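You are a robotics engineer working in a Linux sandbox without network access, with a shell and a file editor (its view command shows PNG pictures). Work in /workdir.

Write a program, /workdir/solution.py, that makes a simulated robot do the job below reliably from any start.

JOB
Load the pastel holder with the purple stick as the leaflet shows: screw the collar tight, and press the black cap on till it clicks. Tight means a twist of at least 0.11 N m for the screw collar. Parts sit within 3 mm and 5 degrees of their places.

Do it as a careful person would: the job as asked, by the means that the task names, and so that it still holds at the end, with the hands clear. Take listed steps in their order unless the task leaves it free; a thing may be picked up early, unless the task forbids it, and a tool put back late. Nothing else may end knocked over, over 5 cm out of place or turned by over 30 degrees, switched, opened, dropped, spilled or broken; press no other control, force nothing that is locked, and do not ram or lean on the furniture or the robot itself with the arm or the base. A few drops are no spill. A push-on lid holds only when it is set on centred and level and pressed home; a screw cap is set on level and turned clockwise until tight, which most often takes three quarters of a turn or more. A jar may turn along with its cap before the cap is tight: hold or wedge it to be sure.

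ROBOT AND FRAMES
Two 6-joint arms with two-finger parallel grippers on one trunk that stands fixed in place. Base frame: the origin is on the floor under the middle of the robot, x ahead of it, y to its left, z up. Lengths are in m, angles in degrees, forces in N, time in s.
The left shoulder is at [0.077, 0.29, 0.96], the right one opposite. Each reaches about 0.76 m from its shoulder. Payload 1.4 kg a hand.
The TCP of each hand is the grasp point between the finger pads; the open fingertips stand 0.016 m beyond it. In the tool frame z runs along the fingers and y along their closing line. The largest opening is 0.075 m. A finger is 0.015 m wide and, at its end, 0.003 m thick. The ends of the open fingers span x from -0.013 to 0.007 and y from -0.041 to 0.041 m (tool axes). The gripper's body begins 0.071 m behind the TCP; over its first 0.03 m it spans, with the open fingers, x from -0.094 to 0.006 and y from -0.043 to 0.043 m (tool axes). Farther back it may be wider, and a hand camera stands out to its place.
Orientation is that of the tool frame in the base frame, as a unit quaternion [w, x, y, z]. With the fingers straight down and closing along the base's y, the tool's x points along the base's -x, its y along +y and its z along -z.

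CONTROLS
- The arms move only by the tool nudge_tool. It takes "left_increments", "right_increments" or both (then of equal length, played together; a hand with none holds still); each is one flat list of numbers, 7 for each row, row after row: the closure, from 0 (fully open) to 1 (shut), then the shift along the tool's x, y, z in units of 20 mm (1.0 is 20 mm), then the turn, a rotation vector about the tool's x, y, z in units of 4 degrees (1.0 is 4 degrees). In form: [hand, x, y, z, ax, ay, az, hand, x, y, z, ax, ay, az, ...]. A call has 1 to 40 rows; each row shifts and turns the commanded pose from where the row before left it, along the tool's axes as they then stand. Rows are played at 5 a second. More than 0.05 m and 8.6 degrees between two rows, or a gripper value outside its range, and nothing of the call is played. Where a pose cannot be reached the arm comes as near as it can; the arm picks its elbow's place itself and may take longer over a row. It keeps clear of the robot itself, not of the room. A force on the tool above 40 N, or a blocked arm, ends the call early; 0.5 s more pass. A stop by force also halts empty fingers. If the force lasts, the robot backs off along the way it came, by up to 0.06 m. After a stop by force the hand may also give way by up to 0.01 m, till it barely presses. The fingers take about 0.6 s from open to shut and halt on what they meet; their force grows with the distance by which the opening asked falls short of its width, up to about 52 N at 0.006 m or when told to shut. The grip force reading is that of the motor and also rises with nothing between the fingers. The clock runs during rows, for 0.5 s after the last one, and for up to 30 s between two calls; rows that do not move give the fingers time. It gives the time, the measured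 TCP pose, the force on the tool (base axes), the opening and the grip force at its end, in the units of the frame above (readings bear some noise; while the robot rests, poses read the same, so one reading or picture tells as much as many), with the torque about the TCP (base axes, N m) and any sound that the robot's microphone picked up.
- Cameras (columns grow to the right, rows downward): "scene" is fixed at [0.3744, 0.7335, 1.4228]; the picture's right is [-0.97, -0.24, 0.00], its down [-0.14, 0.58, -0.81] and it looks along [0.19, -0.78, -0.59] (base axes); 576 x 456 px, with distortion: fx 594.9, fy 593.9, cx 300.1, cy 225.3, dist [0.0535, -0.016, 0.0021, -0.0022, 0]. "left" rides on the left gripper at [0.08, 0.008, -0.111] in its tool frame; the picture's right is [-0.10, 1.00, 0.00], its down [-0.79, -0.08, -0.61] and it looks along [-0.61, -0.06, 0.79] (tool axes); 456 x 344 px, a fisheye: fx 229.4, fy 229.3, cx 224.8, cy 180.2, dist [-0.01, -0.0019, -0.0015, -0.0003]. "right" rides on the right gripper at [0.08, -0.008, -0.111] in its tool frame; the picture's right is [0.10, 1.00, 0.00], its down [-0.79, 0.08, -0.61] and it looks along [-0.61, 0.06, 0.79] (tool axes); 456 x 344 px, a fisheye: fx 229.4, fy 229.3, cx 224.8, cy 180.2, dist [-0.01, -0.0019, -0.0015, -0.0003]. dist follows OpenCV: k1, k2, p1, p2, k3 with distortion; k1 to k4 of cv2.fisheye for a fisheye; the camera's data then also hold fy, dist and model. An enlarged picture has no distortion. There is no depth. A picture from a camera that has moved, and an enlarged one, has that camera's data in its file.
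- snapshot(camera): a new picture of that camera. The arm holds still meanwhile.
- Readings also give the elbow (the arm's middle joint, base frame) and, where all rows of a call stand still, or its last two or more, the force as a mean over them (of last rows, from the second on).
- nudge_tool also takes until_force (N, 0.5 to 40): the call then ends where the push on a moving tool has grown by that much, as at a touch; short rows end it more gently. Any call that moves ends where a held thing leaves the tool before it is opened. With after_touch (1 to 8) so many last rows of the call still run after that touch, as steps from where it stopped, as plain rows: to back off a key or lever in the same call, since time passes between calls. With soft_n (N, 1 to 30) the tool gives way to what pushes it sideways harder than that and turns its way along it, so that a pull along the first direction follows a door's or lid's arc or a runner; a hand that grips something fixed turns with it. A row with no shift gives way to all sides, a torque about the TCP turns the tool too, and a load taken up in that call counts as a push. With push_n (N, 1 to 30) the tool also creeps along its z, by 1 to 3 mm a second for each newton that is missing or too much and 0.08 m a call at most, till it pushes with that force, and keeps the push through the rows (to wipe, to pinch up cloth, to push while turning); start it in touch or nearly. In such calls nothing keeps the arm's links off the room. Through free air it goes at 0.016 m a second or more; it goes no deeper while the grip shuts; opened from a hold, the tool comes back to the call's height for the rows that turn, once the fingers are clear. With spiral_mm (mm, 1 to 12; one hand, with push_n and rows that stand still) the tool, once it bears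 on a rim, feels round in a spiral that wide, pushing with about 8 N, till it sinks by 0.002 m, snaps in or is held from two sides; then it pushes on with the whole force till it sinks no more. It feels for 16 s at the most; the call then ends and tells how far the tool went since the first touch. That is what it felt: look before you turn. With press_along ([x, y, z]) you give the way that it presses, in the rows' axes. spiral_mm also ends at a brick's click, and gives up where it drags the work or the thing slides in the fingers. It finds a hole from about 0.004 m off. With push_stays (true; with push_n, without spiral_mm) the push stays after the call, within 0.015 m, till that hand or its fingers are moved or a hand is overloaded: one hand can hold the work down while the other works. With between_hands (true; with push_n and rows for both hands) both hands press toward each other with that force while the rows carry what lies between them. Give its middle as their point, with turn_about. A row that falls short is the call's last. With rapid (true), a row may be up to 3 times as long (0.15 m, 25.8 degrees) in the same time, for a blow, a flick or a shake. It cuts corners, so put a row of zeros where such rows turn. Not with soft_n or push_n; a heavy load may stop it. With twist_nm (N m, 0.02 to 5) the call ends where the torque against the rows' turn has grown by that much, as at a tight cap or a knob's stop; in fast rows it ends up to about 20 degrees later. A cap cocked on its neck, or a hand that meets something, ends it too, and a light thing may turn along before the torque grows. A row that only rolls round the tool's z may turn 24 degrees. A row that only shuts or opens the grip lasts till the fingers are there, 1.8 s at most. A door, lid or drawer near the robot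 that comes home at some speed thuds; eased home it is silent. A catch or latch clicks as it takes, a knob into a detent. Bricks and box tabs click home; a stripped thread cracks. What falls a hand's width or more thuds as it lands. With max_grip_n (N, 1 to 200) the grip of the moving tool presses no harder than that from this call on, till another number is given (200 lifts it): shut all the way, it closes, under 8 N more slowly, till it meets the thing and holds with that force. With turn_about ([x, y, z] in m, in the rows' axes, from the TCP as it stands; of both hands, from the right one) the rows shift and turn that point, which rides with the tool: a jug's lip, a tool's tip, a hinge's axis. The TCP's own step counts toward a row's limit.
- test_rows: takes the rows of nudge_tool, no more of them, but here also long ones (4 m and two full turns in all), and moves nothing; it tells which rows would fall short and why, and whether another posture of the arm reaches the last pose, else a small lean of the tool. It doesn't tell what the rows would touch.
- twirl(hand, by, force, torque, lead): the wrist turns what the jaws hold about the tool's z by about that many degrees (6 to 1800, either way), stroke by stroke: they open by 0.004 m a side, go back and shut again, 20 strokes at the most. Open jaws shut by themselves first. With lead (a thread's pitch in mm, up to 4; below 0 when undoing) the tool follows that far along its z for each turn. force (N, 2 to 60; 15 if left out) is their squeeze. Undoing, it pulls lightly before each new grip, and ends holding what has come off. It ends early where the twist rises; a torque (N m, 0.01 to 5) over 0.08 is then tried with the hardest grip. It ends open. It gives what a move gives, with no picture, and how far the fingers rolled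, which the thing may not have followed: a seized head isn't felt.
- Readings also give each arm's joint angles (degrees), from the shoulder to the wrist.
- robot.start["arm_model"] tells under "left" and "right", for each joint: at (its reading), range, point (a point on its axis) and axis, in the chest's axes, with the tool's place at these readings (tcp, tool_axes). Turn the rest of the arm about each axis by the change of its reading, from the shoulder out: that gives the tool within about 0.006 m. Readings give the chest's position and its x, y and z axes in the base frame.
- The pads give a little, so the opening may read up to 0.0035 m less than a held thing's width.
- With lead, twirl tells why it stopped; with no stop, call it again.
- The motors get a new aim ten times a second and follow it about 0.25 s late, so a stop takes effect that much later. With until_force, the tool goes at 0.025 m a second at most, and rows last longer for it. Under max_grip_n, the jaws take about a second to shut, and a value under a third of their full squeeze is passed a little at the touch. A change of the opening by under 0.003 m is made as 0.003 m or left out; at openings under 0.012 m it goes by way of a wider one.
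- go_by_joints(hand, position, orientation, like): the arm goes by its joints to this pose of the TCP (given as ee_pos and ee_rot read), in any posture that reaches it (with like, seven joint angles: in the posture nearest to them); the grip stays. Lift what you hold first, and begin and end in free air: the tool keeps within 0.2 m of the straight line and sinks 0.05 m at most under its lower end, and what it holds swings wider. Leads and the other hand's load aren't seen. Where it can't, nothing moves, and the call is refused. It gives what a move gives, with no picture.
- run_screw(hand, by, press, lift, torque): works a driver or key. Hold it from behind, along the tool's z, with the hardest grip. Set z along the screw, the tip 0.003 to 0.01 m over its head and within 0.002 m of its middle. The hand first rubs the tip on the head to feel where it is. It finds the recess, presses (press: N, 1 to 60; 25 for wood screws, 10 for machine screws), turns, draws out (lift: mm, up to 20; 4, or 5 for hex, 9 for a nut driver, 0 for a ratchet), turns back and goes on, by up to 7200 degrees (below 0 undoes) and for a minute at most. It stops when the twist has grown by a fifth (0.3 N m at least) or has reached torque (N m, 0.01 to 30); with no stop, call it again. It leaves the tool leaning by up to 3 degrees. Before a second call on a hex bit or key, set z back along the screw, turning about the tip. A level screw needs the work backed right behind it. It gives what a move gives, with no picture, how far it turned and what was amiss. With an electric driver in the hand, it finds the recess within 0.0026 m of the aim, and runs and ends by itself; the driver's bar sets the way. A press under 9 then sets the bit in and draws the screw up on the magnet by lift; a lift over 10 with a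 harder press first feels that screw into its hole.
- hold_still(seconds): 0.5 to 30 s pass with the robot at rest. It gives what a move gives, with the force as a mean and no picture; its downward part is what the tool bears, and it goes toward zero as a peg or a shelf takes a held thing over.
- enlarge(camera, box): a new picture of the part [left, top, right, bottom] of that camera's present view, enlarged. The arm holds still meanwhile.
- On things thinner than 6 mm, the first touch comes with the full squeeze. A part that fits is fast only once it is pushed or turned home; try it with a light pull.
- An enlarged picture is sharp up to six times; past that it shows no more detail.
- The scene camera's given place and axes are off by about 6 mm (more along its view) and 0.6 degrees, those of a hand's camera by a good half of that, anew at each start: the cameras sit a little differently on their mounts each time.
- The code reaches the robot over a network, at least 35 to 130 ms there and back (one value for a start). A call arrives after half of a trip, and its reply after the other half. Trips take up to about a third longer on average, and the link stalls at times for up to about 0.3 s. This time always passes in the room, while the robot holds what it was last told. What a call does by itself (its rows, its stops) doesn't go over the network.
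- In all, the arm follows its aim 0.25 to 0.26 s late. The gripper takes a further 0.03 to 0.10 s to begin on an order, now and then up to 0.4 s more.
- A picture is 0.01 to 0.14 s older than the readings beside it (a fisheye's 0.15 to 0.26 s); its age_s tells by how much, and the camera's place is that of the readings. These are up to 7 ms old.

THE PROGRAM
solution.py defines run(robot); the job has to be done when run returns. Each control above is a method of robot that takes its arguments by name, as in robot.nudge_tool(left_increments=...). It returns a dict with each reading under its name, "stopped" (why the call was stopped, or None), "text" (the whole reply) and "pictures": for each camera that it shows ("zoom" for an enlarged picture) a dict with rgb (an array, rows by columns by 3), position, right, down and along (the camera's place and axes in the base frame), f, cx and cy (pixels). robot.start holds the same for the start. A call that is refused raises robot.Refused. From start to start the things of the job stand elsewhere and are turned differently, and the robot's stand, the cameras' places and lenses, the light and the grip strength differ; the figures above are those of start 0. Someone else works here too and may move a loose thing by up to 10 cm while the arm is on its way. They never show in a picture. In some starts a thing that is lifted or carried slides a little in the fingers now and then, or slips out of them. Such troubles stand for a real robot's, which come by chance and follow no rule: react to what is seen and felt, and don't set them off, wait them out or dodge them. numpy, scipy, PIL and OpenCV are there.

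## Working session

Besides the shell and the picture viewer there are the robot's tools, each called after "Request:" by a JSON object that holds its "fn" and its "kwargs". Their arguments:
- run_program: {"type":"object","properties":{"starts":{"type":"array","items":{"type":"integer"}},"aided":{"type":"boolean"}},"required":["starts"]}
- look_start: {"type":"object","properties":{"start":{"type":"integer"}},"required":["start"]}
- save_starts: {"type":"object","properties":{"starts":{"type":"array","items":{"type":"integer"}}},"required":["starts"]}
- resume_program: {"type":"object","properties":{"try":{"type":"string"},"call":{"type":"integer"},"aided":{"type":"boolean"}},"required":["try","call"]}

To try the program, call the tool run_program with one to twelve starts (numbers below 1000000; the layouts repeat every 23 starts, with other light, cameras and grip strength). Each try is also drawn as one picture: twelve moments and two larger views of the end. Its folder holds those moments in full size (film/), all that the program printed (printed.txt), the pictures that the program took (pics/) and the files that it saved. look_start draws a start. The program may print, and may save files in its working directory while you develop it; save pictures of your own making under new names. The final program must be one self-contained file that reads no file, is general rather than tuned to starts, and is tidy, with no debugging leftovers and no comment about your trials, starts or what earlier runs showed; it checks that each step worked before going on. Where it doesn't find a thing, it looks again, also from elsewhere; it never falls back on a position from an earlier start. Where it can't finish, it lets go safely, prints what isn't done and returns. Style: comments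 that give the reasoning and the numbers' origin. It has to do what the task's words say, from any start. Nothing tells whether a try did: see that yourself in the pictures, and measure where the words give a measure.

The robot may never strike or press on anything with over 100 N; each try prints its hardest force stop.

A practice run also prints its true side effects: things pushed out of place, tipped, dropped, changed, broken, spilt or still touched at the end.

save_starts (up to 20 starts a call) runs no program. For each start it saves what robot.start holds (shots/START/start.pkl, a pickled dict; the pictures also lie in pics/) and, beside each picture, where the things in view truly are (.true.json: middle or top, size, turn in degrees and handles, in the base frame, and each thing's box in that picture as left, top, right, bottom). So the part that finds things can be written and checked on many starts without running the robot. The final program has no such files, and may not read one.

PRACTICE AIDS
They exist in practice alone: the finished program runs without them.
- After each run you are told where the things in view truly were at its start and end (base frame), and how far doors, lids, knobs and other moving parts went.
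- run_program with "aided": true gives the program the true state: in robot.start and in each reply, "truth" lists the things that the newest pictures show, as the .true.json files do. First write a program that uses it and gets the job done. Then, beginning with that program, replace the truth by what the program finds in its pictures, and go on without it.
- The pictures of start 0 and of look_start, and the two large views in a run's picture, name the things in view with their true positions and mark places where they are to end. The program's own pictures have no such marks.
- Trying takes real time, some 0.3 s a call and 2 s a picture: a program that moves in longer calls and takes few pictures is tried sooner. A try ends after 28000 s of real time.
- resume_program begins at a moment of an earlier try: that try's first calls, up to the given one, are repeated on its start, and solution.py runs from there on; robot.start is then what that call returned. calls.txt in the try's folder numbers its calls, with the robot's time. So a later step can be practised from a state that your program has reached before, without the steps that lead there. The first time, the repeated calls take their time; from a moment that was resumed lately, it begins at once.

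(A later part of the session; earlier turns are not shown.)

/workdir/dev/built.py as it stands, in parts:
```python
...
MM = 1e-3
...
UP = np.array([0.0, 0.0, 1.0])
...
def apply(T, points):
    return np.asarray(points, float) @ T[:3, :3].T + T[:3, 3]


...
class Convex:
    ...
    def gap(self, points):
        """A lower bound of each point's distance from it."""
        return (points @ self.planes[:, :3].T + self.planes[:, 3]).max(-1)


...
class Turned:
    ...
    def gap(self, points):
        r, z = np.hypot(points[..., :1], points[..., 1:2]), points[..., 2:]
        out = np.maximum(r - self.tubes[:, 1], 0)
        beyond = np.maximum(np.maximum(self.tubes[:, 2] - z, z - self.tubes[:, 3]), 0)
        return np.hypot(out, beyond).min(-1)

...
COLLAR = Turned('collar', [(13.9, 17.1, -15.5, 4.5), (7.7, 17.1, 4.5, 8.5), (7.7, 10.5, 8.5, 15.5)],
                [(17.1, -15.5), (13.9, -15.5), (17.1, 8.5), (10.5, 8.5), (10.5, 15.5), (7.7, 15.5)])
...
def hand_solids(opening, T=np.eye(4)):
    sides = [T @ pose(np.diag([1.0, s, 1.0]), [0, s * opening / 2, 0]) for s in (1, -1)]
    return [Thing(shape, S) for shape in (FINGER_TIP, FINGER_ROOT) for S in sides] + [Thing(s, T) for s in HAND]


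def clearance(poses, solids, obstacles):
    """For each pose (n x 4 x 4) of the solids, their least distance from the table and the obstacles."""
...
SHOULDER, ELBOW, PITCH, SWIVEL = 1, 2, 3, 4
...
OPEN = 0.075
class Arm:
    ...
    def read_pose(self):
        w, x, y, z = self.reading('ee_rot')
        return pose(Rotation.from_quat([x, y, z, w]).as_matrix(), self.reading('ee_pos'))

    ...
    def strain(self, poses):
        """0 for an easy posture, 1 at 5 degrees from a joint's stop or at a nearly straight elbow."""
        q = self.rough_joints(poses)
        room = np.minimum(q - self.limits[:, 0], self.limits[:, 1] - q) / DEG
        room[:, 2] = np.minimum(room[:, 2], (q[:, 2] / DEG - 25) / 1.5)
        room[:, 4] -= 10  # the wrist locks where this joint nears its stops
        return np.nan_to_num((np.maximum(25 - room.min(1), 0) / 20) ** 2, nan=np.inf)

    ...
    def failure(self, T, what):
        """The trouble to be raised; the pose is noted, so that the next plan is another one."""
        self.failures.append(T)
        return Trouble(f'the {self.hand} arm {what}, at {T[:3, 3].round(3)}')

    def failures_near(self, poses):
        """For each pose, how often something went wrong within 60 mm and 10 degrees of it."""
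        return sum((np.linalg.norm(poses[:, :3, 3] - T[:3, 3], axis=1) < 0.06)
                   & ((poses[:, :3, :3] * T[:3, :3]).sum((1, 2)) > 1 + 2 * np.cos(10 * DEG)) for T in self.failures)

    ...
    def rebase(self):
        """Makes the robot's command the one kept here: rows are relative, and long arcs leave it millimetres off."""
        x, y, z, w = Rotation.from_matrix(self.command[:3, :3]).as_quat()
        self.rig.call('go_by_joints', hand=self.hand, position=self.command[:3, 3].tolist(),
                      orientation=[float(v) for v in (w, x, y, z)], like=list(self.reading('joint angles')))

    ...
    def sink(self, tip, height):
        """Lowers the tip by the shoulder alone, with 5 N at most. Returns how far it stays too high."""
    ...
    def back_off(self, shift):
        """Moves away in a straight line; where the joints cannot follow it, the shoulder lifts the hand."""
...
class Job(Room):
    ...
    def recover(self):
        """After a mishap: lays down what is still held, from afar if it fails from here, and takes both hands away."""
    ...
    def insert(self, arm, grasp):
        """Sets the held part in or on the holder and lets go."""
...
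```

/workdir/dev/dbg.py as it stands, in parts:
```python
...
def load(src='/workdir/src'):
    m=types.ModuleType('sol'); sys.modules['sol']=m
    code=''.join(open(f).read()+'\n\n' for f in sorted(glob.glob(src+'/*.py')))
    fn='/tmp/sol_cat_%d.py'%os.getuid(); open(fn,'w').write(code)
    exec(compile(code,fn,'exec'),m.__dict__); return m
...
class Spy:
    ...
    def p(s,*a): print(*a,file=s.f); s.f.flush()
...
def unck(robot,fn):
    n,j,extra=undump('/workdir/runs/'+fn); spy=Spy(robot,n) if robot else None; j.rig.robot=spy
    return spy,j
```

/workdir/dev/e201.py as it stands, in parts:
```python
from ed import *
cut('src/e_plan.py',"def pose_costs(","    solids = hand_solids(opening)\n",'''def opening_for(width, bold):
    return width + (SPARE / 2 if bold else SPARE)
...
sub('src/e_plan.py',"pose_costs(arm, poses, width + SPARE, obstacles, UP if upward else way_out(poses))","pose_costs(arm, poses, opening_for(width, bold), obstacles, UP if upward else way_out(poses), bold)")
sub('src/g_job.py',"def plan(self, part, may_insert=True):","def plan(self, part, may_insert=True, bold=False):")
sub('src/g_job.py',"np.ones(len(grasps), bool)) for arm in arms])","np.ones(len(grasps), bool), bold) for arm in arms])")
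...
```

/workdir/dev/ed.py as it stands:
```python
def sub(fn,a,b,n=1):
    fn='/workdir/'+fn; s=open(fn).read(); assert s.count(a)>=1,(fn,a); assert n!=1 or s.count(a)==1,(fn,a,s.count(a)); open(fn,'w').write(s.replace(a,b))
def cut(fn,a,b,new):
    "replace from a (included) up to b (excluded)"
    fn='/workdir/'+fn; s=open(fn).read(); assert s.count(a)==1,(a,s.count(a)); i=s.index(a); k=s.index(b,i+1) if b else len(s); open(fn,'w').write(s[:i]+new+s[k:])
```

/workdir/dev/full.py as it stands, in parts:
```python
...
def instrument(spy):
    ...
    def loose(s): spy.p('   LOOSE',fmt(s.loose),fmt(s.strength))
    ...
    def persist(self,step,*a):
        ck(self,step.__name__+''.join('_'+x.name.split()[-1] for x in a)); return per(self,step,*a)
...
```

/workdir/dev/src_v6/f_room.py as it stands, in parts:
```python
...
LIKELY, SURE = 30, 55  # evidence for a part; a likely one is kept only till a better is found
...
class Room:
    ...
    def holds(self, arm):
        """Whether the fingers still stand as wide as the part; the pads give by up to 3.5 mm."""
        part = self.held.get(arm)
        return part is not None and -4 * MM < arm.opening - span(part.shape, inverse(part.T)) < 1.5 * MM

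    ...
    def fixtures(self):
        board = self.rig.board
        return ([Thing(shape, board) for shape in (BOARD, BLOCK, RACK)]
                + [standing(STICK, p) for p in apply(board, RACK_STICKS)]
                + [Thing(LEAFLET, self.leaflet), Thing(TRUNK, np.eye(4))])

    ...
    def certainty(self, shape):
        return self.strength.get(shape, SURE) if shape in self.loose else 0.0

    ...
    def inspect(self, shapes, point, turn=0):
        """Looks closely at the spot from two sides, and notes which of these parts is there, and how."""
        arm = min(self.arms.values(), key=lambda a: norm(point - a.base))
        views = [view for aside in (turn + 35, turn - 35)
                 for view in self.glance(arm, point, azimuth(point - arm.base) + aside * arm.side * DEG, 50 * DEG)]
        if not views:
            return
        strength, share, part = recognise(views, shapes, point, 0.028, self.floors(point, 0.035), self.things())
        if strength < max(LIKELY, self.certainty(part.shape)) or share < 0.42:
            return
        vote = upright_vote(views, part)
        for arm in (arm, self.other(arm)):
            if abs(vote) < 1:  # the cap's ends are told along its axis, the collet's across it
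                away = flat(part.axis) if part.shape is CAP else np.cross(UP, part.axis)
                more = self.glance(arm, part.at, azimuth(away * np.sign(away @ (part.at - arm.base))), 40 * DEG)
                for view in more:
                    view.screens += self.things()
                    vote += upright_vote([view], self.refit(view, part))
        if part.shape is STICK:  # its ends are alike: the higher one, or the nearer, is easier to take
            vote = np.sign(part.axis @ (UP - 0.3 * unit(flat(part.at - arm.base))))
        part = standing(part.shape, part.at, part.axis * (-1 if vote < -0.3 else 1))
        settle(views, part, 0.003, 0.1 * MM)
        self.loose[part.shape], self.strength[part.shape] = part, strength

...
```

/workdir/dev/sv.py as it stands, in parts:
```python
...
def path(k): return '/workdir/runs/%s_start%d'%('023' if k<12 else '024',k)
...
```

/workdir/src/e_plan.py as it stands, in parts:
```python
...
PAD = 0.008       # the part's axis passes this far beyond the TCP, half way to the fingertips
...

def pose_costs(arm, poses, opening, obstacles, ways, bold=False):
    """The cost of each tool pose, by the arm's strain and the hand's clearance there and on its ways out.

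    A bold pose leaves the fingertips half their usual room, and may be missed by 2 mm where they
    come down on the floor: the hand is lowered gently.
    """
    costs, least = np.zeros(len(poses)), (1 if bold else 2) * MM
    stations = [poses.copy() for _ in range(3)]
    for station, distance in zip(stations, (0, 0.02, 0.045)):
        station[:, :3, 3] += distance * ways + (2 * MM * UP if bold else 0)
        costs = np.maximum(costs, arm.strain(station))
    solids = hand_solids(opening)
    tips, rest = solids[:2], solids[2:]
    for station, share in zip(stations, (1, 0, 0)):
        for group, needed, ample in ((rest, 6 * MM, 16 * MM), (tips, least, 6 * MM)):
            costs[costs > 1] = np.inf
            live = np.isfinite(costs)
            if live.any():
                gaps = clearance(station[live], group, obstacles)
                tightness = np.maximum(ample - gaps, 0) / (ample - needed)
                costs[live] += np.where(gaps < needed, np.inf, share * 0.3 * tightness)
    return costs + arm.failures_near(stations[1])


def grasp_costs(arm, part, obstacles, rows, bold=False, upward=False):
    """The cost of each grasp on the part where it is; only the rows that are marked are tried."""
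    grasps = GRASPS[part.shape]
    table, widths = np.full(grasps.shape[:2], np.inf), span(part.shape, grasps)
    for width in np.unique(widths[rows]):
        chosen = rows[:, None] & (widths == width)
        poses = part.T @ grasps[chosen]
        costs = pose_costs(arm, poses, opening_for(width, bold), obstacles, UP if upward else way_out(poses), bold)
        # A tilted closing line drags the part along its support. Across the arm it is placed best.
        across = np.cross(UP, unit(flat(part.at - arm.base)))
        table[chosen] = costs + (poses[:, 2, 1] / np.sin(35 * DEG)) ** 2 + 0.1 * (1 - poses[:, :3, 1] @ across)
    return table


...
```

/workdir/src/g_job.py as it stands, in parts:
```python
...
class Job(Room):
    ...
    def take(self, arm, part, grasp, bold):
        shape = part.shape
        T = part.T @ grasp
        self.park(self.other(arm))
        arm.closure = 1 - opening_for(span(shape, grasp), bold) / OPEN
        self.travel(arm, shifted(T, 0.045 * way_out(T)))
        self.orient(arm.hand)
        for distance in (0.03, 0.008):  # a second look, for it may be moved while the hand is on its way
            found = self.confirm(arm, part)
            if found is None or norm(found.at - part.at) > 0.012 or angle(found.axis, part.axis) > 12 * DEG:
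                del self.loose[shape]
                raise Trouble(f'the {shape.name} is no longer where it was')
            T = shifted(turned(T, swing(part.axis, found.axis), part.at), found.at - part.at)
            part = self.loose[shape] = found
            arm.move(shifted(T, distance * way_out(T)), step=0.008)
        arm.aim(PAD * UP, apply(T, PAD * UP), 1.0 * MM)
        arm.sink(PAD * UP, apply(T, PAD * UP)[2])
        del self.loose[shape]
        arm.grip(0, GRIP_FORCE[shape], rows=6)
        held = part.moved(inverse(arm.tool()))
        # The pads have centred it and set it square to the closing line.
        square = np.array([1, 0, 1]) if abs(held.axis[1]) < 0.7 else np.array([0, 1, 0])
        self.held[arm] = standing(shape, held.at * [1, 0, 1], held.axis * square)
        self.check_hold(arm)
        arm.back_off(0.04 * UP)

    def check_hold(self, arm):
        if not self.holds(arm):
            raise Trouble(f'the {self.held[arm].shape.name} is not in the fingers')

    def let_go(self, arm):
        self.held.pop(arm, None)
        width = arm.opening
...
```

```bash
cd /workdir/dev && OMP_NUM_THREADS=1 timeout 575 python3 t85.py 047 049; sed -n '/CHECKPOINT fit_collet/,$p' ../runs/049_start26/log.txt | grep -vE "CAL|track_board|board_shift|miss" | cut -c1-200 | sed -n '/no longer/,/DROPPED/p' | grep -vE "^   #.* (l|r) go_by|^   #[0-9]+ t[0-9]+ l " | tail -70
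```

```text
234
148 true: strength [ 43.5  78.7 113.5 134.3] [ 43.5  78.7 113.5 134.3] cpu 2.484378406658119
  047_start15/rec004 collet True 44 0.50 bal 44 0.50 [0.7 0.2 0.4] 1
  049_start116/rec006 collet True 44 0.48 bal 44 0.48 [-2.   0.2 -0.3] 1
  049_start21/rec006 collet True 47 0.49 bal 47 0.49 [-0.9 -1.   0.2] 1
86 false:
  049_start27/rec050 collar 31 0.45 bal 31 0.45
  049_start27/rec060 collar 24 0.41 bal 24 0.41
  049_start27/rec088 collar 14 0.43 bal 14 0.43
  049_start22/rec009 collet 11 0.42 bal 11 0.42
  049_start27/rec070 collar -6 0.33 bal -6 0.33
  049_start27/rec069 collar -10 0.32 bal -10 0.32
  049_start27/rec068 collar -10 0.33 bal -10 0.33
  049_start22/rec004 collet -12 0.31 bal -12 0.31
  049_start27/rec099 collar -12 0.32 bal -12 0.32
  049_start116/rec004 collet -13 0.26 bal -13 0.26
  049_start27/rec052 collar -15 0.31 bal -15 0.31
  049_start27/rec100 collar -15 0.31 bal -15 0.31
  049_start27/rec097 collar -18 0.30 bal -18 0.30
  049_start27/rec109 collar -20 0.30 bal -20 0.30
   #94 t152 r [446.3 -47.7 844.1] F [-0.4 -0.3  0. ] M [0.01, 0.02, -0.01] op 75/0  
   #97 t157 r [ 220.6 -378.  1013.9] F [-1.1  0.2 -0.5] M [-0.01, 0.02, 0.0] op 75/0  
> inspect (collet) [456.  28. 760.] 0 #99
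  REC 6 (107.9927, 0.6621, collet[450.4  30.4 761.7][  0.8  -0.3 100. ])
  vote 3.9
< inspect None cpu 1.4
   LOOSE (stick[383.3 171.2 775.5][ -0.2  -0.  100. ], cap[ 560.1 -117.9  761.6][-14.6 -98.9   0.1], collar[475.4 -94.1 763.5][ -0.2  -0.1 100. ], collet[450.5  30.4 762. ][  0.1  -0.  100. ]) (136.80
< search None cpu 4.8
   TRUE collet [458.  36. 762.] y-136 t0 | stick [391. 175. 775.] y81 t0 | collar [483. -90. 763.] y124 t0 | cap [ 567. -114.  762.] y-9 t90 | barrel [517.  50. 800.] y-90 t0 | board [487.  50. 760.] 
> plan collet[450.5  30.4 762. ][  0.1  -0.  100. ] True False #108
< plan (0.0059, left, T[-4.9  2.8 13.7] z[ 61.2 -35.4 -70.7] x[-61.2  35.4 -70.7], T[-4.9  2.8 13.7] z[ 61.2 -35.4 -70.7] x[-61.2  35.4 -70.7], None) cpu 1.7
> take left collet[450.5  30.4 762. ][  0.1  -0.  100. ] T[-4.9  2.8 13.7] z[ 61.2 -35.4 -70.7] x[-61.2  35.4 -70.7] False #108
> confirm left collet[450.5  30.4 762. ][  0.1  -0.  100. ] #111
  REFIT 7 collet[451.5  28.8 761.3][ -0.   -0.1 100. ] (77.0118, 0.8225)
< confirm collet[451.5  28.8 761.3][ -0.   -0.1 100. ] cpu 0.1
> confirm left collet[451.5  28.8 761.3][ -0.   -0.1 100. ] #113
  REFIT 8 collet[451.9  28.7 761.6][ -0.   -0.1 100. ] (82.6343, 0.8633)
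< confirm collet[451.9  28.7 761.6][ -0.   -0.1 100. ] cpu 0.1
  < sink 0.0097 cpu 0.0
PRINT the collet is not in the fingers
> recover #127
> lay_aside left #129
< lay_aside None cpu 0.0
> lay_aside left #131
< lay_aside None cpu 0.0
   #132 t218 r [ 221.1 -378.9 1014.7] F [ 0.  -0.   0.3] M [-0.03, -0.03, -0.03] op 75/0  
> lay_aside right #132
< lay_aside None cpu 0.0
> lay_aside right #132
< lay_aside None cpu 0.0
< recover None cpu 0.1
> fit collet #132
> search 0.3600 0 #133
   #145 t240 r [413.7 -52.8 927.7] F [ 0.2  0.4 -0.8] M [0.01, 0.02, 0.03] op 75/0  
   #148 t244 r [432.7 -32.1 880.5] F [0.3 0.  0.6] M [-0.02, 0.02, -0.03] op 75/0  
   #151 t248 r [446.5 -48.1 844.4] F [0.7 0.4 0.8] M [-0.04, 0.06, 0.02] op 75/0  
   #154 t253 r [ 220.  -379.5 1014.7] F [-0.5  0.8 -0.2] M [-0.02, 0.01, 0.0] op 75/0  
> inspect (collet) [450.  28. 760.] 0 #156
  REC 9 (108.0952, 0.6615, collet[445.7  30.7 761.5][  1.1  -0.3 100. ])
  vote 4.4
< inspect None cpu 1.3
   LOOSE (stick[383.3 171.2 775.5][ -0.2  -0.  100. ], cap[ 560.1 -117.9  761.6][-14.6 -98.9   0.1], collar[475.4 -94.1 763.5][ -0.2  -0.1 100. ], collet[445.6  30.7 762. ][  0.1  -0.  100. ]) (136.80
< search None cpu 4.6
   TRUE collet [453.  36. 762.] y-134 t0 | stick [391. 175. 775.] y81 t0 | collar [483. -90. 763.] y124 t0 | cap [ 570. -114.  762.] y-8 t90 | barrel [517.  50. 800.] y-90 t0 | board [487.  50. 760.] 
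> plan collet[445.6  30.7 762. ][  0.1  -0.  100. ] True False #165
< plan (0.0042, right, T[-4.2 -2.4 14.3] z[ 52.7  30.4 -79.3] x[-68.7 -39.7 -60.9], T[-3.7 -3.1 14.3] z[ 46.6  39.1 -79.3] x[-60.8 -51.  -60.9], None) cpu 1.9
> take right collet[445.6  30.7 762. ][  0.1  -0.  100. ] T[-4.2 -2.4 14.3] z[ 52.7  30.4 -79.3] x[-68.7 -39.7 -60.9] False #165
   #168 t282 r [433.6  38.9 827.3] F [-0.7 -0.3 -0.1] M [-0.01, 0.06, 0.02] op 38/0  
   #170 t284 r [434.3  39.5 827.6] F [0.  0.5 0.5] M [0.0, -0.01, 0.0] op 38/0  
> confirm right collet[445.6  30.7 762. ][  0.1  -0.  100. ] #171
  REFIT 10 collet[446.5  30.7 761.4][ -0.    0.1 100. ] (72.7720, 0.7884)
< confirm collet[446.5  30.7 761.4][ -0.    0.1 100. ] cpu 0.1
   #173 t286 r [441.5  39.  813. ] F [1.9 1.1 0.5] M [-0.03, 0.04, -0.05] op 38/0  
> confirm right collet[446.5  30.7 761.4][ -0.    0.1 100. ] #173
  REFIT 11 collet[445.5  32.7 761.5][ -0.    0.1 100. ] (73.5628, 0.7986)
< confirm collet[445.5  32.7 761.5][ -0.    0.1 100. ] cpu 0.1
   #175 t288 r [445.7  45.  791. ] F [ 0.1 -0.2  0.5] M [-0.01, 0.0, -0.02] op 38/0  
   #176 t290 r [452.1  48.3 795.2] F [ 0.5  0.1 -0. ] M [0.06, -0.04, 0.02] op 38/0  
   #177 t291 r [451.3  48.2 795.1] F [ 0.2 -0.2  0. ] M [0.02, -0.01, 0.0] op 38/0  
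   #178 t293 r [449.7  45.5 784.8] F [-1.  -0.6  1. ] M [0.02, -0.02, 0.0] op 38/0  
   #179 t294 r [449.7  45.7 785.5] F [-0.2 -0.2 -0.1] M [0.0, 0.02, 0.02] op 38/0  
  < sink 0.0009 cpu 0.0
   #180 t298 r [449.6  45.8 785.5] F [-0.  -0.1  0.2] M [-0.02, -0.01, -0.01] op 18/16  
   #181 t300 r [450.2  44.9 821.9] F [-1.4 -1.  -1.1] M [0.0, -0.04, -0.02] op 18/17  
< take None cpu 0.4
   #182 t302 r [444.8  22.  825.1] F [ 0.8 -0.3 -1. ] M [-0.02, 0.02, 0.0] op 18/16  
   #183 t304 r [439.7  16.1 821.2] F [-0.8  0.  -1. ] M [-0.05, 0.03, 0.01] op 18/16  
   #184 t306 r [439.7  16.3 821.3] F [-0.2  0.2 -0.4] M [-0.1, 0.07, -0.03] op 30/0  
   #185 t308 r [439.7  16.4 821.5] F [ 0.   0.1 -0.6] M [-0.02, 0.02, -0.02] op 0/41  
DROPPED collet
```

```bash
cd /workdir && grep -n "" runs/049_start26/log.txt | sed -n '/#108/,/> recover/p' | cut -c1-210 | tail -42; cp runs/049_start27/rec050.jpg dev/out/m.jpg; python3 -c "
import cv2,numpy as np
a=[cv2.resize(cv2.imread(f),None,fx=.6,fy=.6) for f in ['runs/049_start27/rec050.jpg']]+[cv2.resize(cv2.imread('runs/049_start26/ref%03d.jpg'%k),(336,336)) for k in (7,8)]
cv2.imwrite('dev/out/m.png',np.hstack(a))"
```

```text
164:> plan collet[450.5  30.4 762. ][  0.1  -0.  100. ] True False #108
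165:< plan (0.0059, left, T[-4.9  2.8 13.7] z[ 61.2 -35.4 -70.7] x[-61.2  35.4 -70.7], T[-4.9  2.8 13.7] z[ 61.2 -35.4 -70.7] x[-61.2  35.4 -70.7], None) cpu 1.7
166:> take left collet[450.5  30.4 762. ][  0.1  -0.  100. ] T[-4.9  2.8 13.7] z[ 61.2 -35.4 -70.7] x[-61.2  35.4 -70.7] False #108
167:   #109 t181 l [440.2  47.1 815. ] F [ 1.3 -0.5 -0.4] M [0.01, 0.04, -0.03] op 38/0  
168:   #110 t182 l go_by_joints [440.3  47.1 815.1] F [ 1.1  0.2 -0.4] M [0.03, 0.0, -0.03] op 38/0  
169:  CAL left wood_step 72 78 chi 1.4 [ 0.8 -0.4  0.3] [-0.2 -0.1  0. ]
170:> confirm left collet[450.5  30.4 762. ][  0.1  -0.  100. ] #111
171:  REFIT 7 collet[451.5  28.8 761.3][ -0.   -0.1 100. ] (77.0118, 0.8225)
172:< confirm collet[451.5  28.8 761.3][ -0.   -0.1 100. ] cpu 0.1
173:   #113 t184 l [443.5  42.5 799.6] F [1.2 0.6 0.4] M [0.03, 0.06, 0.01] op 38/0  
174:> confirm left collet[451.5  28.8 761.3][ -0.   -0.1 100. ] #113
175:  REFIT 8 collet[451.9  28.7 761.6][ -0.   -0.1 100. ] (82.6343, 0.8633)
176:< confirm collet[451.9  28.7 761.6][ -0.   -0.1 100. ] cpu 0.1
177:   #115 t186 l [451.4  37.6 781.8] F [0.9 0.1 0.3] M [0.04, 0.01, 0.02] op 38/0  
178:  < miss 0.0055 cpu 0.0
179:   #116 t188 l [457.3  31.9 787.3] F [-0.4 -0.2  0.3] M [-0.04, -0.03, -0.03] op 38/0  
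180:   #117 t189 l [457.2  31.6 787.4] F [-0.  -0.2  0.4] M [-0.02, -0.01, 0.03] op 38/0  
181:  < miss 0.0018 cpu 0.0
182:   #118 t191 l [457.   32.3 787. ] F [-0.4 -0.3  0.1] M [-0.02, -0.04, -0.01] op 38/0  
183:   #119 t192 l [456.8  32.  787. ] F [-0.2  0.2  0.4] M [0.0, -0.01, -0.01] op 38/0  
184:  < miss 0.0015 cpu 0.0
185:   #120 t194 l [457.2  32.  787.2] F [-0.7  0.3  0.8] M [-0.01, -0.09, -0.03] op 38/0  
186:   #121 t195 l [457.1  31.7 787.4] F [-0.3 -0.4  0.4] M [0.0, 0.02, 0.03] op 38/0  
187:  < miss 0.0017 cpu 0.0
188:   #122 t197 l [457.1  32.4 787. ] F [-0.7  0.6  0.4] M [0.0, -0.05, -0.02] op 38/0  
189:   #123 t198 l [456.9  32.1 787.1] F [-0.3 -0.3  0.4] M [0.01, -0.01, -0.01] op 38/0  
190:  < miss 0.0013 cpu 0.0
191:   #124 t200 l [456.6  32.3 785.3] F [-5.2  2.5  9. ] M [0.15, -0.12, 0.1] op 38/0  
192:   #125 t202 l [456.8  32.4 784.8] F [-8.1  4.4 12.2] M [0.15, -0.19, 0.19] op 38/0  
193:   #126 t203 l [457.2  32.  786.4] F [-4.7  2.1  5.8] M [0.09, -0.15, 0.12] op 38/0  
194:  < sink 0.0097 cpu 0.0
195:   #127 t207 l [459.4  31.3 788.1] F [-0.4  0.3  0.7] M [-0.03, -0.02, -0.02] op 0/8  
196:PRINT the collet is not in the fingers
197:> recover #127
```

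View /workdir/dev/out/m.png

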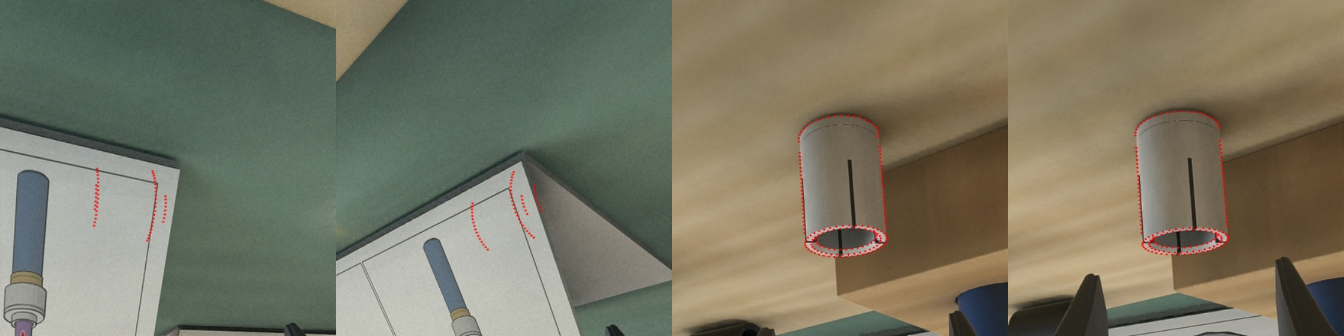

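```bash
cd /workdir && cat > solution.py <<'EOF'
import cv2,numpy as np
def run(robot):
    ims=[]
    r=robot.snapshot(camera='left'); ims.append(r['pictures']['left']['rgb'])
    print([ (t['name'],t['centre']) for t in r.get('truth',[]) if 'centre' in t and ('collet' in t['name'] or 'board' in t['name'])])
    ims.append(robot.enlarge(camera='left',box=[150,180,310,340])['pictures']['zoom']['rgb'])
    ims.append(robot.snapshot(camera='scene')['pictures']['scene']['rgb'])
    ims.append(robot.snapshot(camera='right')['pictures']['right']['rgb'])
    ims=[cv2.resize(i,(640,520)) for i in ims]
    cv2.imwrite('moment.png',np.vstack([np.hstack(ims[:2]),np.hstack(ims[2:])])[...,::-1])
EOF
```

```text
(no output)
```

Request:
{"fn": "resume_program", "kwargs": {"try": "049_start26", "call": 125, "aided": true}}

```text
start 26: the program ran to its end; ended at 203 s after 4 calls; force stops 0; side effects: ph board is still touched; picture: runs/050_start26/film.png
truly, at the start (base frame, m): collet middle [0.475, -0.028, 0.762], turned -131.0 degrees; purple pastel stick middle [0.391, 0.175, 0.775], turned 81.0 degrees; screw collar middle [0.483, -0.09, 0.763], turned 124.0 degrees; holder cap middle [0.567, -0.114, 0.762], turned -97.0 degrees; orange pastel stick middle [0.487, 0.125, 0.775], turned -90.0 degrees; teal pastel stick middle [0.487, 0.225, 0.775], turned -90.0 degrees; holder barrel middle [0.517, 0.05, 0.8], turned -90.0 degrees; loading board middle [0.487, 0.05, 0.76], turned -90.0 degrees
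truly, at the end (base frame, m): collet middle [0.458, 0.036, 0.762], turned -136.0 degrees; purple pastel stick middle [0.391, 0.175, 0.775], turned 81.0 degrees; screw collar middle [0.483, -0.09, 0.763], turned 124.0 degrees; holder cap middle [0.57, -0.114, 0.762], turned -8.0 degrees; loading board middle [0.487, 0.05, 0.76], turned -90.0 degrees; holder barrel middle [0.517, 0.05, 0.8], turned -90.0 degrees; orange pastel stick middle [0.487, 0.125, 0.775], turned -90.0 degrees; teal pastel stick middle [0.487, 0.225, 0.775], turned -90.0 degrees; holder leaflet middle [0.772, 0.026, 0.873], turned -98.0 degrees
[('collet', [0.458, 0.036, 0.762]), ('loading board', [0.487, 0.05, 0.76])]
```

```bash
cd /workdir && cp dev/final_v2.py solution.py
```

```text
(no output)
```

View /workdir/runs/050_start26/moment.png

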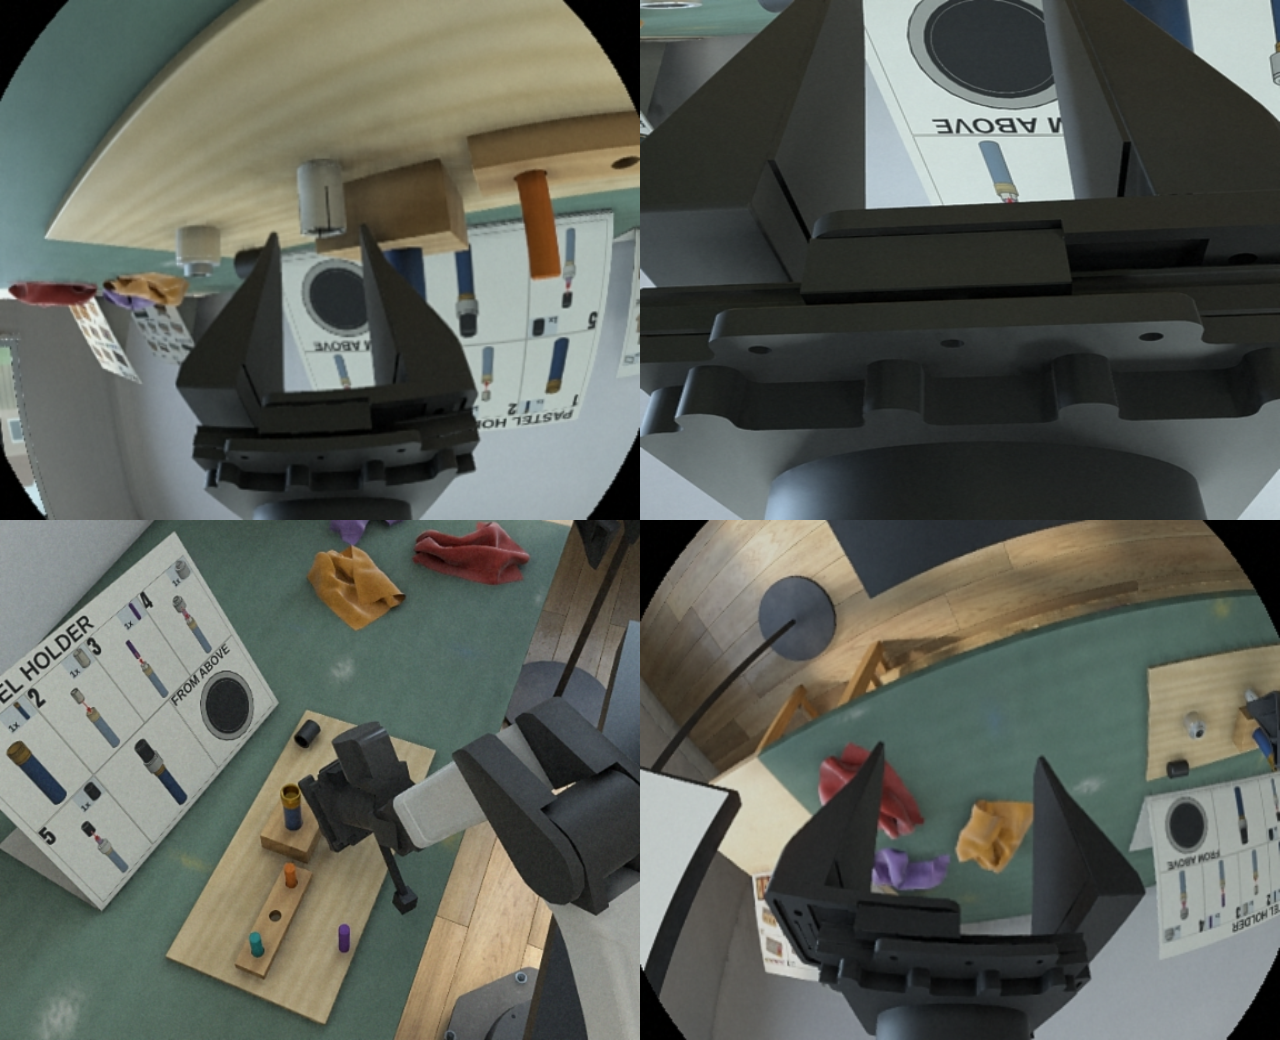

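```bash
cd /workdir && for f in runs/04[2-9]_*/log.txt; do awk '/^> take/{t=1} /^< take|PRINT/{t=0} t&&/< sink/{printf "%.1f\n",$3*1000}' $f; done | sort -n | awk '{a[NR]=$1} END{print NR; for(i=1;i<=6;i++) printf "%s ",a[i]; printf "... %s ... ",a[int(NR/2)]; for(i=NR-14;i<=NR;i++) printf "%s ",a[i]; print ""}'; cd dev; OMP_NUM_THREADS=1 python3 t40.py $(seq 0 11) > out/p0a.txt & OMP_NUM_THREADS=1 python3 t40.py $(seq 12 22) > out/p0b.txt; wait; cat out/p0a.txt out/p0b.txt | sed 's/ ([0-9]*s)//g'
```

```text
174
-5.5 -5.2 -3.9 -3.9 -3.7 -3.4 ... -0.9 ... 0.7 0.8 0.8 0.8 0.8 0.8 0.9 0.9 0.9 0.9 1.0 1.0 1.0 1.9 9.7 
 0: collet 0.0 l+45 h8 d8 |  stick 0.0 l+45 h16 d8 | collar 0.3 l+60 h-2 d8 | cap 1.4 l+90 h2 d8 | 
 1: collet 0.0 r+38 h8 d8 |  stick 0.0 l+38 h16 d8 | collar 0.2 l+38 h-2 d8 | cap 2.6 lEND RELAY[  0 -10   0] cap 0.4 l+68 h2 d8 | 
 2: collet 0.0 r+38 h8 d8 |  stick 0.0 r+38 h16 d8 | collar 0.2 r+38 h-2 d8 | cap 1.0 r+82 h2 d12 | 
 3: collet 0.0 r+38 h8 d8 |  stick 0.0 l+38 h16 d8 | collar 0.2 l+38 h-2 d8 | cap 0.9 r+60 h2 d8 | 
 4: collet 0.0 r+45 h8 d8 |  stick 0.0 l+38 h16 d8 | collar 1.8 r+135 h-2 d8 RELAY[ 0 10  0] collar 0.2 l+60 h-2 d8 | cap 0.8 r+90 h2 d8 | 
 5: collet 0.0 r+38 h8 d8 |  stick 0.0 l+38 h16 d8 | collar 0.3 r+45 h-2 d8 | cap 1.6 r+90 h-12 d8 | 
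 6: collet 0.0 r+38 h8 d8 |  stick 0.0 r+38 h16 d8 | collar 0.2 r+45 h-2 d8 | cap 1.7 r-38 h2 d8 RELAY[ 0  0 10] cap 0.0 r+38 h2 d8 | 
 7: collet 0.0 r+38 h8 d8 |  stick 0.0 r+38 h16 d8 | collar 0.2 r+38 h-2 d8 | cap 0.6 r+68 h2 d8 | 
 8: collet 2.1 r-45 h8 d12 RELAY[ 0  0 10] collet 0.0 l+45 h8 d8 |  stick 0.0 l+45 h16 d8 | collar 0.2 l+45 h-2 d8 | cap 1.2 r+90 h2 d12 | 
 9: collet 0.8 r+60 h8 d12 |  stick 0.0 l+38 h16 d8 | collar 0.2 l+38 h-2 d8 | cap 1.7 r+90 h2 d12 | 
10: collet 0.0 r+38 h8 d8 |  stick 0.0 l+38 h16 d8 | collar 0.2 l+38 h-2 d8 | cap 1.9 r-45 h12 d8 RELAY[ 0  0 10] cap 0.0 l+38 h2 d8 | 
11: collet 0.0 l+45 h8 d8 |  stick 0.0 r+38 h16 d8 | collar 0.2 r+38 h-2 d8 | cap 0.4 r+60 h2 d8 | 
12: collet 0.0 r+45 h8 d8 |  stick 0.0 l+38 h16 d8 | collar 0.2 l+38 h-2 d8 | cap 0.5 l+60 h2 d8 | 
13: collet 0.0 l+38 h8 d8 |  stick 0.0 l+38 h16 d8 | collar 0.2 r+45 h-2 d8 | cap 2.0 r-45 h12 d8 RELAY[ 0  0 10] cap 0.0 l+38 h2 d8 | 
14: collet 0.0 r+38 h8 d8 |  stick 0.0 l+38 h16 d8 | collar 0.2 l+38 h-2 d8 | cap 2.2 l-45 h12 d8 RELAY[ 0  0 10] cap 0.0 r+38 h2 d8 | 
15: collet 0.0 r+38 h8 d8 |  stick 0.0 r+38 h16 d8 | collar 0.2 r+38 h-2 d8 | cap 0.5 r+68 h2 d8 | 
16: cap 3.2 l+98 h2 d8 RELAY[  0 -10   0] EARLY| collet 0.0 l+38 h8 d8 |  stick 0.0 l+38 h16 d8 | collar 0.0 l+45 h-2 d8 | cap 0.4 l+68 h2 d8 | 
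17: collet 0.0 r+38 h8 d8 |  stick 0.0 l+38 h16 d8 | collar 0.2 r+38 h-2 d8 | cap 1.1 l+60 h2 d8 | 
18: collet 0.0 r+38 h8 d8 |  stick 0.0 r+45 h16 d8 | collar 0.2 r+38 h-2 d8 | cap 2.4 rEND RELAY[ 0 10  0] cap 0.3 r+60 h2 d8 | 
19: collet 0.0 r+38 h8 d8 |  stick 0.0 l+45 h16 d8 | collar 0.2 r+38 h-2 d8 | cap 0.6 r+82 h2 d8 | 
20: collet 0.0 l+45 h8 d8 |  stick 0.0 l+45 h16 d8 | collar 0.2 r+45 h-2 d8 | cap 0.6 r+75 h2 d8 | 
21: collet 0.0 r+45 h8 d8 |  stick 0.0 l+45 h16 d8 | collar 0.2 r+45 h-2 d8 | cap 0.9 r+75 h2 d12 | 
22: collet 0.0 r+38 h8 d8 |  stick 0.0 l+38 h16 d8 | collar 0.2 l+38 h-2 d8 | cap 2.2 l-45 h12 d12 RELAY[ 0  0 10] cap 0.0 l+38 h2 d8 | 
```

```bash
cd /workdir/dev && python3 - <<'EOF'
from ed import *
cut('src/e_plan.py',"def pose_costs(","def grasp_costs(",'''def pose_costs(arm, poses, opening, obstacles, ways, bold=False):
    """The cost of each tool pose, by the arm's strain and the hand's clearance there and on its ways out.

    A bold pose leaves the fingertips half their usual room, and may be missed by 2 mm where they
    come down on the floor: the hand is lowered gently.
    """
    radii = poses[:, :3, 3] - arm.points[SHOULDER]
    arcs = UP - radii * [1, 1, 0] * radii[:, 2:] / (radii[:, :2] ** 2).sum(1, keepdims=True)
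    # The last 10 mm are gone on the shoulder's arc. Near the pose, less than ample room has its cost.
    shifts = [0 * UP, 0.01 * arcs, 0.02 * ways, 0.045 * ways]
    stations = [poses.copy() for _ in shifts]
    for station, shift in zip(stations, shifts):
        station[:, :3, 3] += shift + (2 * MM * UP if bold else 0)
    costs = np.max([arm.strain(station) for station in stations], 0)
    solids = hand_solids(opening)
    groups = (solids[2:], 6 * MM), (solids[:2], (1 if bold else 2) * MM)  # the hand's body, the fingertips
    for station, amples in zip(stations, ((16, 6), (0, 10), (0, 0), (0, 0))):
        for (group, needed), ample in zip(groups, np.array(amples) * MM):
            costs[costs > 1] = np.inf
            live = np.isfinite(costs)
            if live.any():
                gaps = clearance(station[live], group, obstacles)
                costs[live] += np.where(gaps < needed, np.inf, 0.3 * np.maximum(ample - gaps, 0) / abs(ample - needed))
    return costs + arm.failures_near(stations[2])


''')
sub('src/g_job.py',"""        arm.sink(PAD * UP, apply(T, PAD * UP)[2])
        del self.loose[shape]
""","""        if arm.sink(PAD * UP, apply(T, PAD * UP)[2]) > 4 * MM:
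            raise arm.failure(T, f'is held up over the {shape.name}')
        del self.loose[shape]
""")
sub('src/g_job.py',"""        self.check_hold(arm)
        arm.back_off(0.04 * UP)

    def check_hold""","""        if not self.holds(arm):
            raise arm.failure(T, f'has missed the {shape.name}')
        arm.back_off(0.04 * UP)

    def check_hold""")
sub('src/f_room.py',"""        if strength < max(LIKELY, self.certainty(part.shape)) or share < 0.42:
            return
""","""        if (strength < max(LIKELY, self.certainty(part.shape)) or share < 0.42
                or any(fixture.gap(part.at) < 0 for fixture in self.fixtures())):
            return
""")
EOF
OMP_NUM_THREADS=1 python3 t40.py $(seq 0 11) > out/p1a.txt & OMP_NUM_THREADS=1 python3 t40.py $(seq 12 22) > out/p1b.txt; wait; cat out/p0a.txt out/p0b.txt | sed 's/ ([0-9]*s)//g' > out/p0.txt;  cat out/p1a.txt out/p1b.txt | sed 's/ ([0-9]*s)//g' > out/p1.txt; diff out/p0.txt out/p1.txt; cp out/t85.pkl out/t85_047.pkl; python3 -c "
import pickle
for r in pickle.load(open('out/t85.pkl','rb')):
    if 'start27' in r[0] and r[1]: print(r[0],r[8],'%.0f %.2f'%r[3:5],r[5].round(1),'%.0f'%r[6])"
```

```text
1c1
<  0: collet 0.0 l+45 h8 d8 |  stick 0.0 l+45 h16 d8 | collar 0.3 l+60 h-2 d8 | cap 1.4 l+90 h2 d8 | 
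---
>  0: collet 0.0 l+45 h8 d8 |  stick 0.0 l+45 h16 d8 | collar 0.3 l+60 h-2 d8 | cap 1.5 l+90 h2 d8 | 
5c5
<  4: collet 0.0 r+45 h8 d8 |  stick 0.0 l+38 h16 d8 | collar 1.8 r+135 h-2 d8 RELAY[ 0 10  0] collar 0.2 l+60 h-2 d8 | cap 0.8 r+90 h2 d8 | 
---
>  4: collet 0.1 l+45 h8 d8 |  stick 0.0 l+38 h16 d8 | collar 1.9 r+135 h-2 d8 RELAY[ 0 10  0] collar 0.2 l+60 h-2 d8 | cap 0.8 r+90 h2 d8 | 
7,8c7,8
<  6: collet 0.0 r+38 h8 d8 |  stick 0.0 r+38 h16 d8 | collar 0.2 r+45 h-2 d8 | cap 1.7 r-38 h2 d8 RELAY[ 0  0 10] cap 0.0 r+38 h2 d8 | 
<  7: collet 0.0 r+38 h8 d8 |  stick 0.0 r+38 h16 d8 | collar 0.2 r+38 h-2 d8 | cap 0.6 r+68 h2 d8 | 
---
>  6: collet 0.0 r+38 h8 d8 |  stick 0.0 r+38 h16 d8 | collar 0.2 r+38 h-2 d8 | cap 1.7 r-38 h2 d8 RELAY[ 0  0 10] cap 0.0 r+38 h2 d8 | 
>  7: collet 0.0 r+38 h8 d8 |  stick 0.0 r+38 h16 d8 | collar 0.2 r+45 h-2 d8 | cap 0.7 r+68 h2 d8 | 
10c10
<  9: collet 0.8 r+60 h8 d12 |  stick 0.0 l+38 h16 d8 | collar 0.2 l+38 h-2 d8 | cap 1.7 r+90 h2 d12 | 
---
>  9: collet 0.8 r+60 h8 d12 |  stick 0.0 l+38 h16 d8 | collar 0.2 l+38 h-2 d8 | cap 1.8 r+90 h2 d12 | 
13c13
< 12: collet 0.0 r+45 h8 d8 |  stick 0.0 l+38 h16 d8 | collar 0.2 l+38 h-2 d8 | cap 0.5 l+60 h2 d8 | 
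---
> 12: collet 0.1 r+45 h8 d8 |  stick 0.0 l+38 h16 d8 | collar 0.2 l+38 h-2 d8 | cap 0.5 l+60 h2 d8 | 
16c16
< 15: collet 0.0 r+38 h8 d8 |  stick 0.0 r+38 h16 d8 | collar 0.2 r+38 h-2 d8 | cap 0.5 r+68 h2 d8 | 
---
> 15: collet 0.0 r+38 h8 d8 |  stick 0.0 r+38 h16 d8 | collar 0.3 r+38 h-2 d8 | cap 0.5 r+68 h2 d8 | 
049_start27/rec001 purple stick 146 0.86 [-0.3  0.4 -0.4] 1
049_start27/rec002 cap 168 0.79 [-1.   0.4 -0.3] 0
049_start27/rec003 collar 111 0.61 [ 0.2 -0.7  1.8] 0
049_start27/rec004 collet 123 0.71 [-0.5 -1.  -0.7] 0
049_start27/rec006 collet 131 0.73 [-0.9 -0.8 -1.2] 0
049_start27/rec044 collar 138 0.64 [-1.2 -0.8  1.8] 0
049_start27/rec051 collar 149 0.67 [-0.6 -0.8  1. ] 0
049_start27/rec058 collar 127 0.63 [-0.4  0.1  0.6] 0
049_start27/rec065 collar 138 0.67 [0.5 0.  0.7] 0
049_start27/rec072 collar 116 0.60 [-2.  -1.3  2.4] 0
049_start27/rec073 collar 136 0.66 [ 0.4 -0.1  0.7] 0
049_start27/rec079 collar 170 0.71 [-0.9 -0.1  0.8] 0
049_start27/rec086 collar 124 0.61 [-1.3 -1.6  2. ] 0
049_start27/rec093 collar 139 0.67 [ 0.2 -0.2  1. ] 0
049_start27/rec095 collar 139 0.67 [ 0.  -0.9  0.8] 0
049_start27/rec102 collar 128 0.62 [-1.6  0.1  1.8] 0
049_start27/rec103 collar 143 0.68 [ 0.2 -0.2  0.8] 0
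049_start27/rec105 collar 123 0.61 [-1.4 -1.1  2.1] 0
049_start27/rec106 collar 139 0.67 [ 0.2 -0.3  0.8] 0
049_start27/rec112 collar 145 0.66 [-0.7 -1.   1.3] 0
049_start27/rec118 collar 173 0.71 [-0.8  0.2  0.8] 0
```

```bash
cd /workdir && cat > solution.py <<'EOF'
import sys; sys.path.insert(0,'/workdir/dev')
from full import *
def run(robot):
    spy,j=unck(robot,'049_start27/ck_fit_collar.pkl'); instrument(spy); j.rig.reply=robot.start
    del j.loose[COLLAR]
    for a in j.arms.values(): a.command=a.read_pose(); a.closure=float(np.clip(1-a.opening/OPEN,0,1)); a.rebase()
    try:
        j.persist(j.fit,COLLAR); j.recover()
    except Exception: spy.p(traceback.format_exc()); print(traceback.format_exc()[-300:])
EOF
```

```text
(no output)
```

Request:
{"fn": "resume_program", "kwargs": {"try": "049_start27", "call": 233, "aided": true}}

```text
start 27: the program ran to its end; ended at 752 s after 216 calls; force stops 0; side effects: none; picture: runs/051_start27/film.png
truly, at the start (base frame, m): collet middle [0.467, 0.023, 0.762], turned 132.0 degrees; purple pastel stick middle [0.437, 0.2, 0.775], turned -143.0 degrees; screw collar middle [0.624, -0.03, 0.756], turned -91.0 degrees; holder cap middle [0.393, -0.01, 0.762], turned 42.0 degrees; orange pastel stick middle [0.487, 0.125, 0.775], turned -90.0 degrees; teal pastel stick middle [0.487, 0.225, 0.775], turned -90.0 degrees; holder barrel middle [0.517, 0.05, 0.8], turned -90.0 degrees; loading board middle [0.487, 0.05, 0.76], turned -90.0 degrees; red duster middle [0.469, -0.653, 0.754], its own corners [[0.552, -0.592, 0.741], [0.548, -0.706, 0.741], [0.478, -0.767, 0.741], [0.348, -0.623, 0.741]], 42% lying open
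truly, at the end (base frame, m): collet middle [0.516, 0.05, 0.851], turned 124.0 degrees; purple pastel stick middle [0.516, 0.05, 0.867], turned -171.0 degrees; screw collar middle [0.516, 0.05, 0.865], turned 140.0 degrees; holder cap middle [0.393, -0.006, 0.762], turned 96.0 degrees; teal pastel stick middle [0.487, 0.225, 0.775], turned -90.0 degrees; orange pastel stick middle [0.487, 0.125, 0.775], turned -90.0 degrees; red duster middle [0.469, -0.653, 0.754], its own corners [[0.552, -0.592, 0.741], [0.548, -0.706, 0.741], [0.478, -0.767, 0.741], [0.348, -0.623, 0.741]], 42% lying open
the right arm was stopped (stopped in row 7 (right hand): the held thing left the tool; the commanded pose is
```

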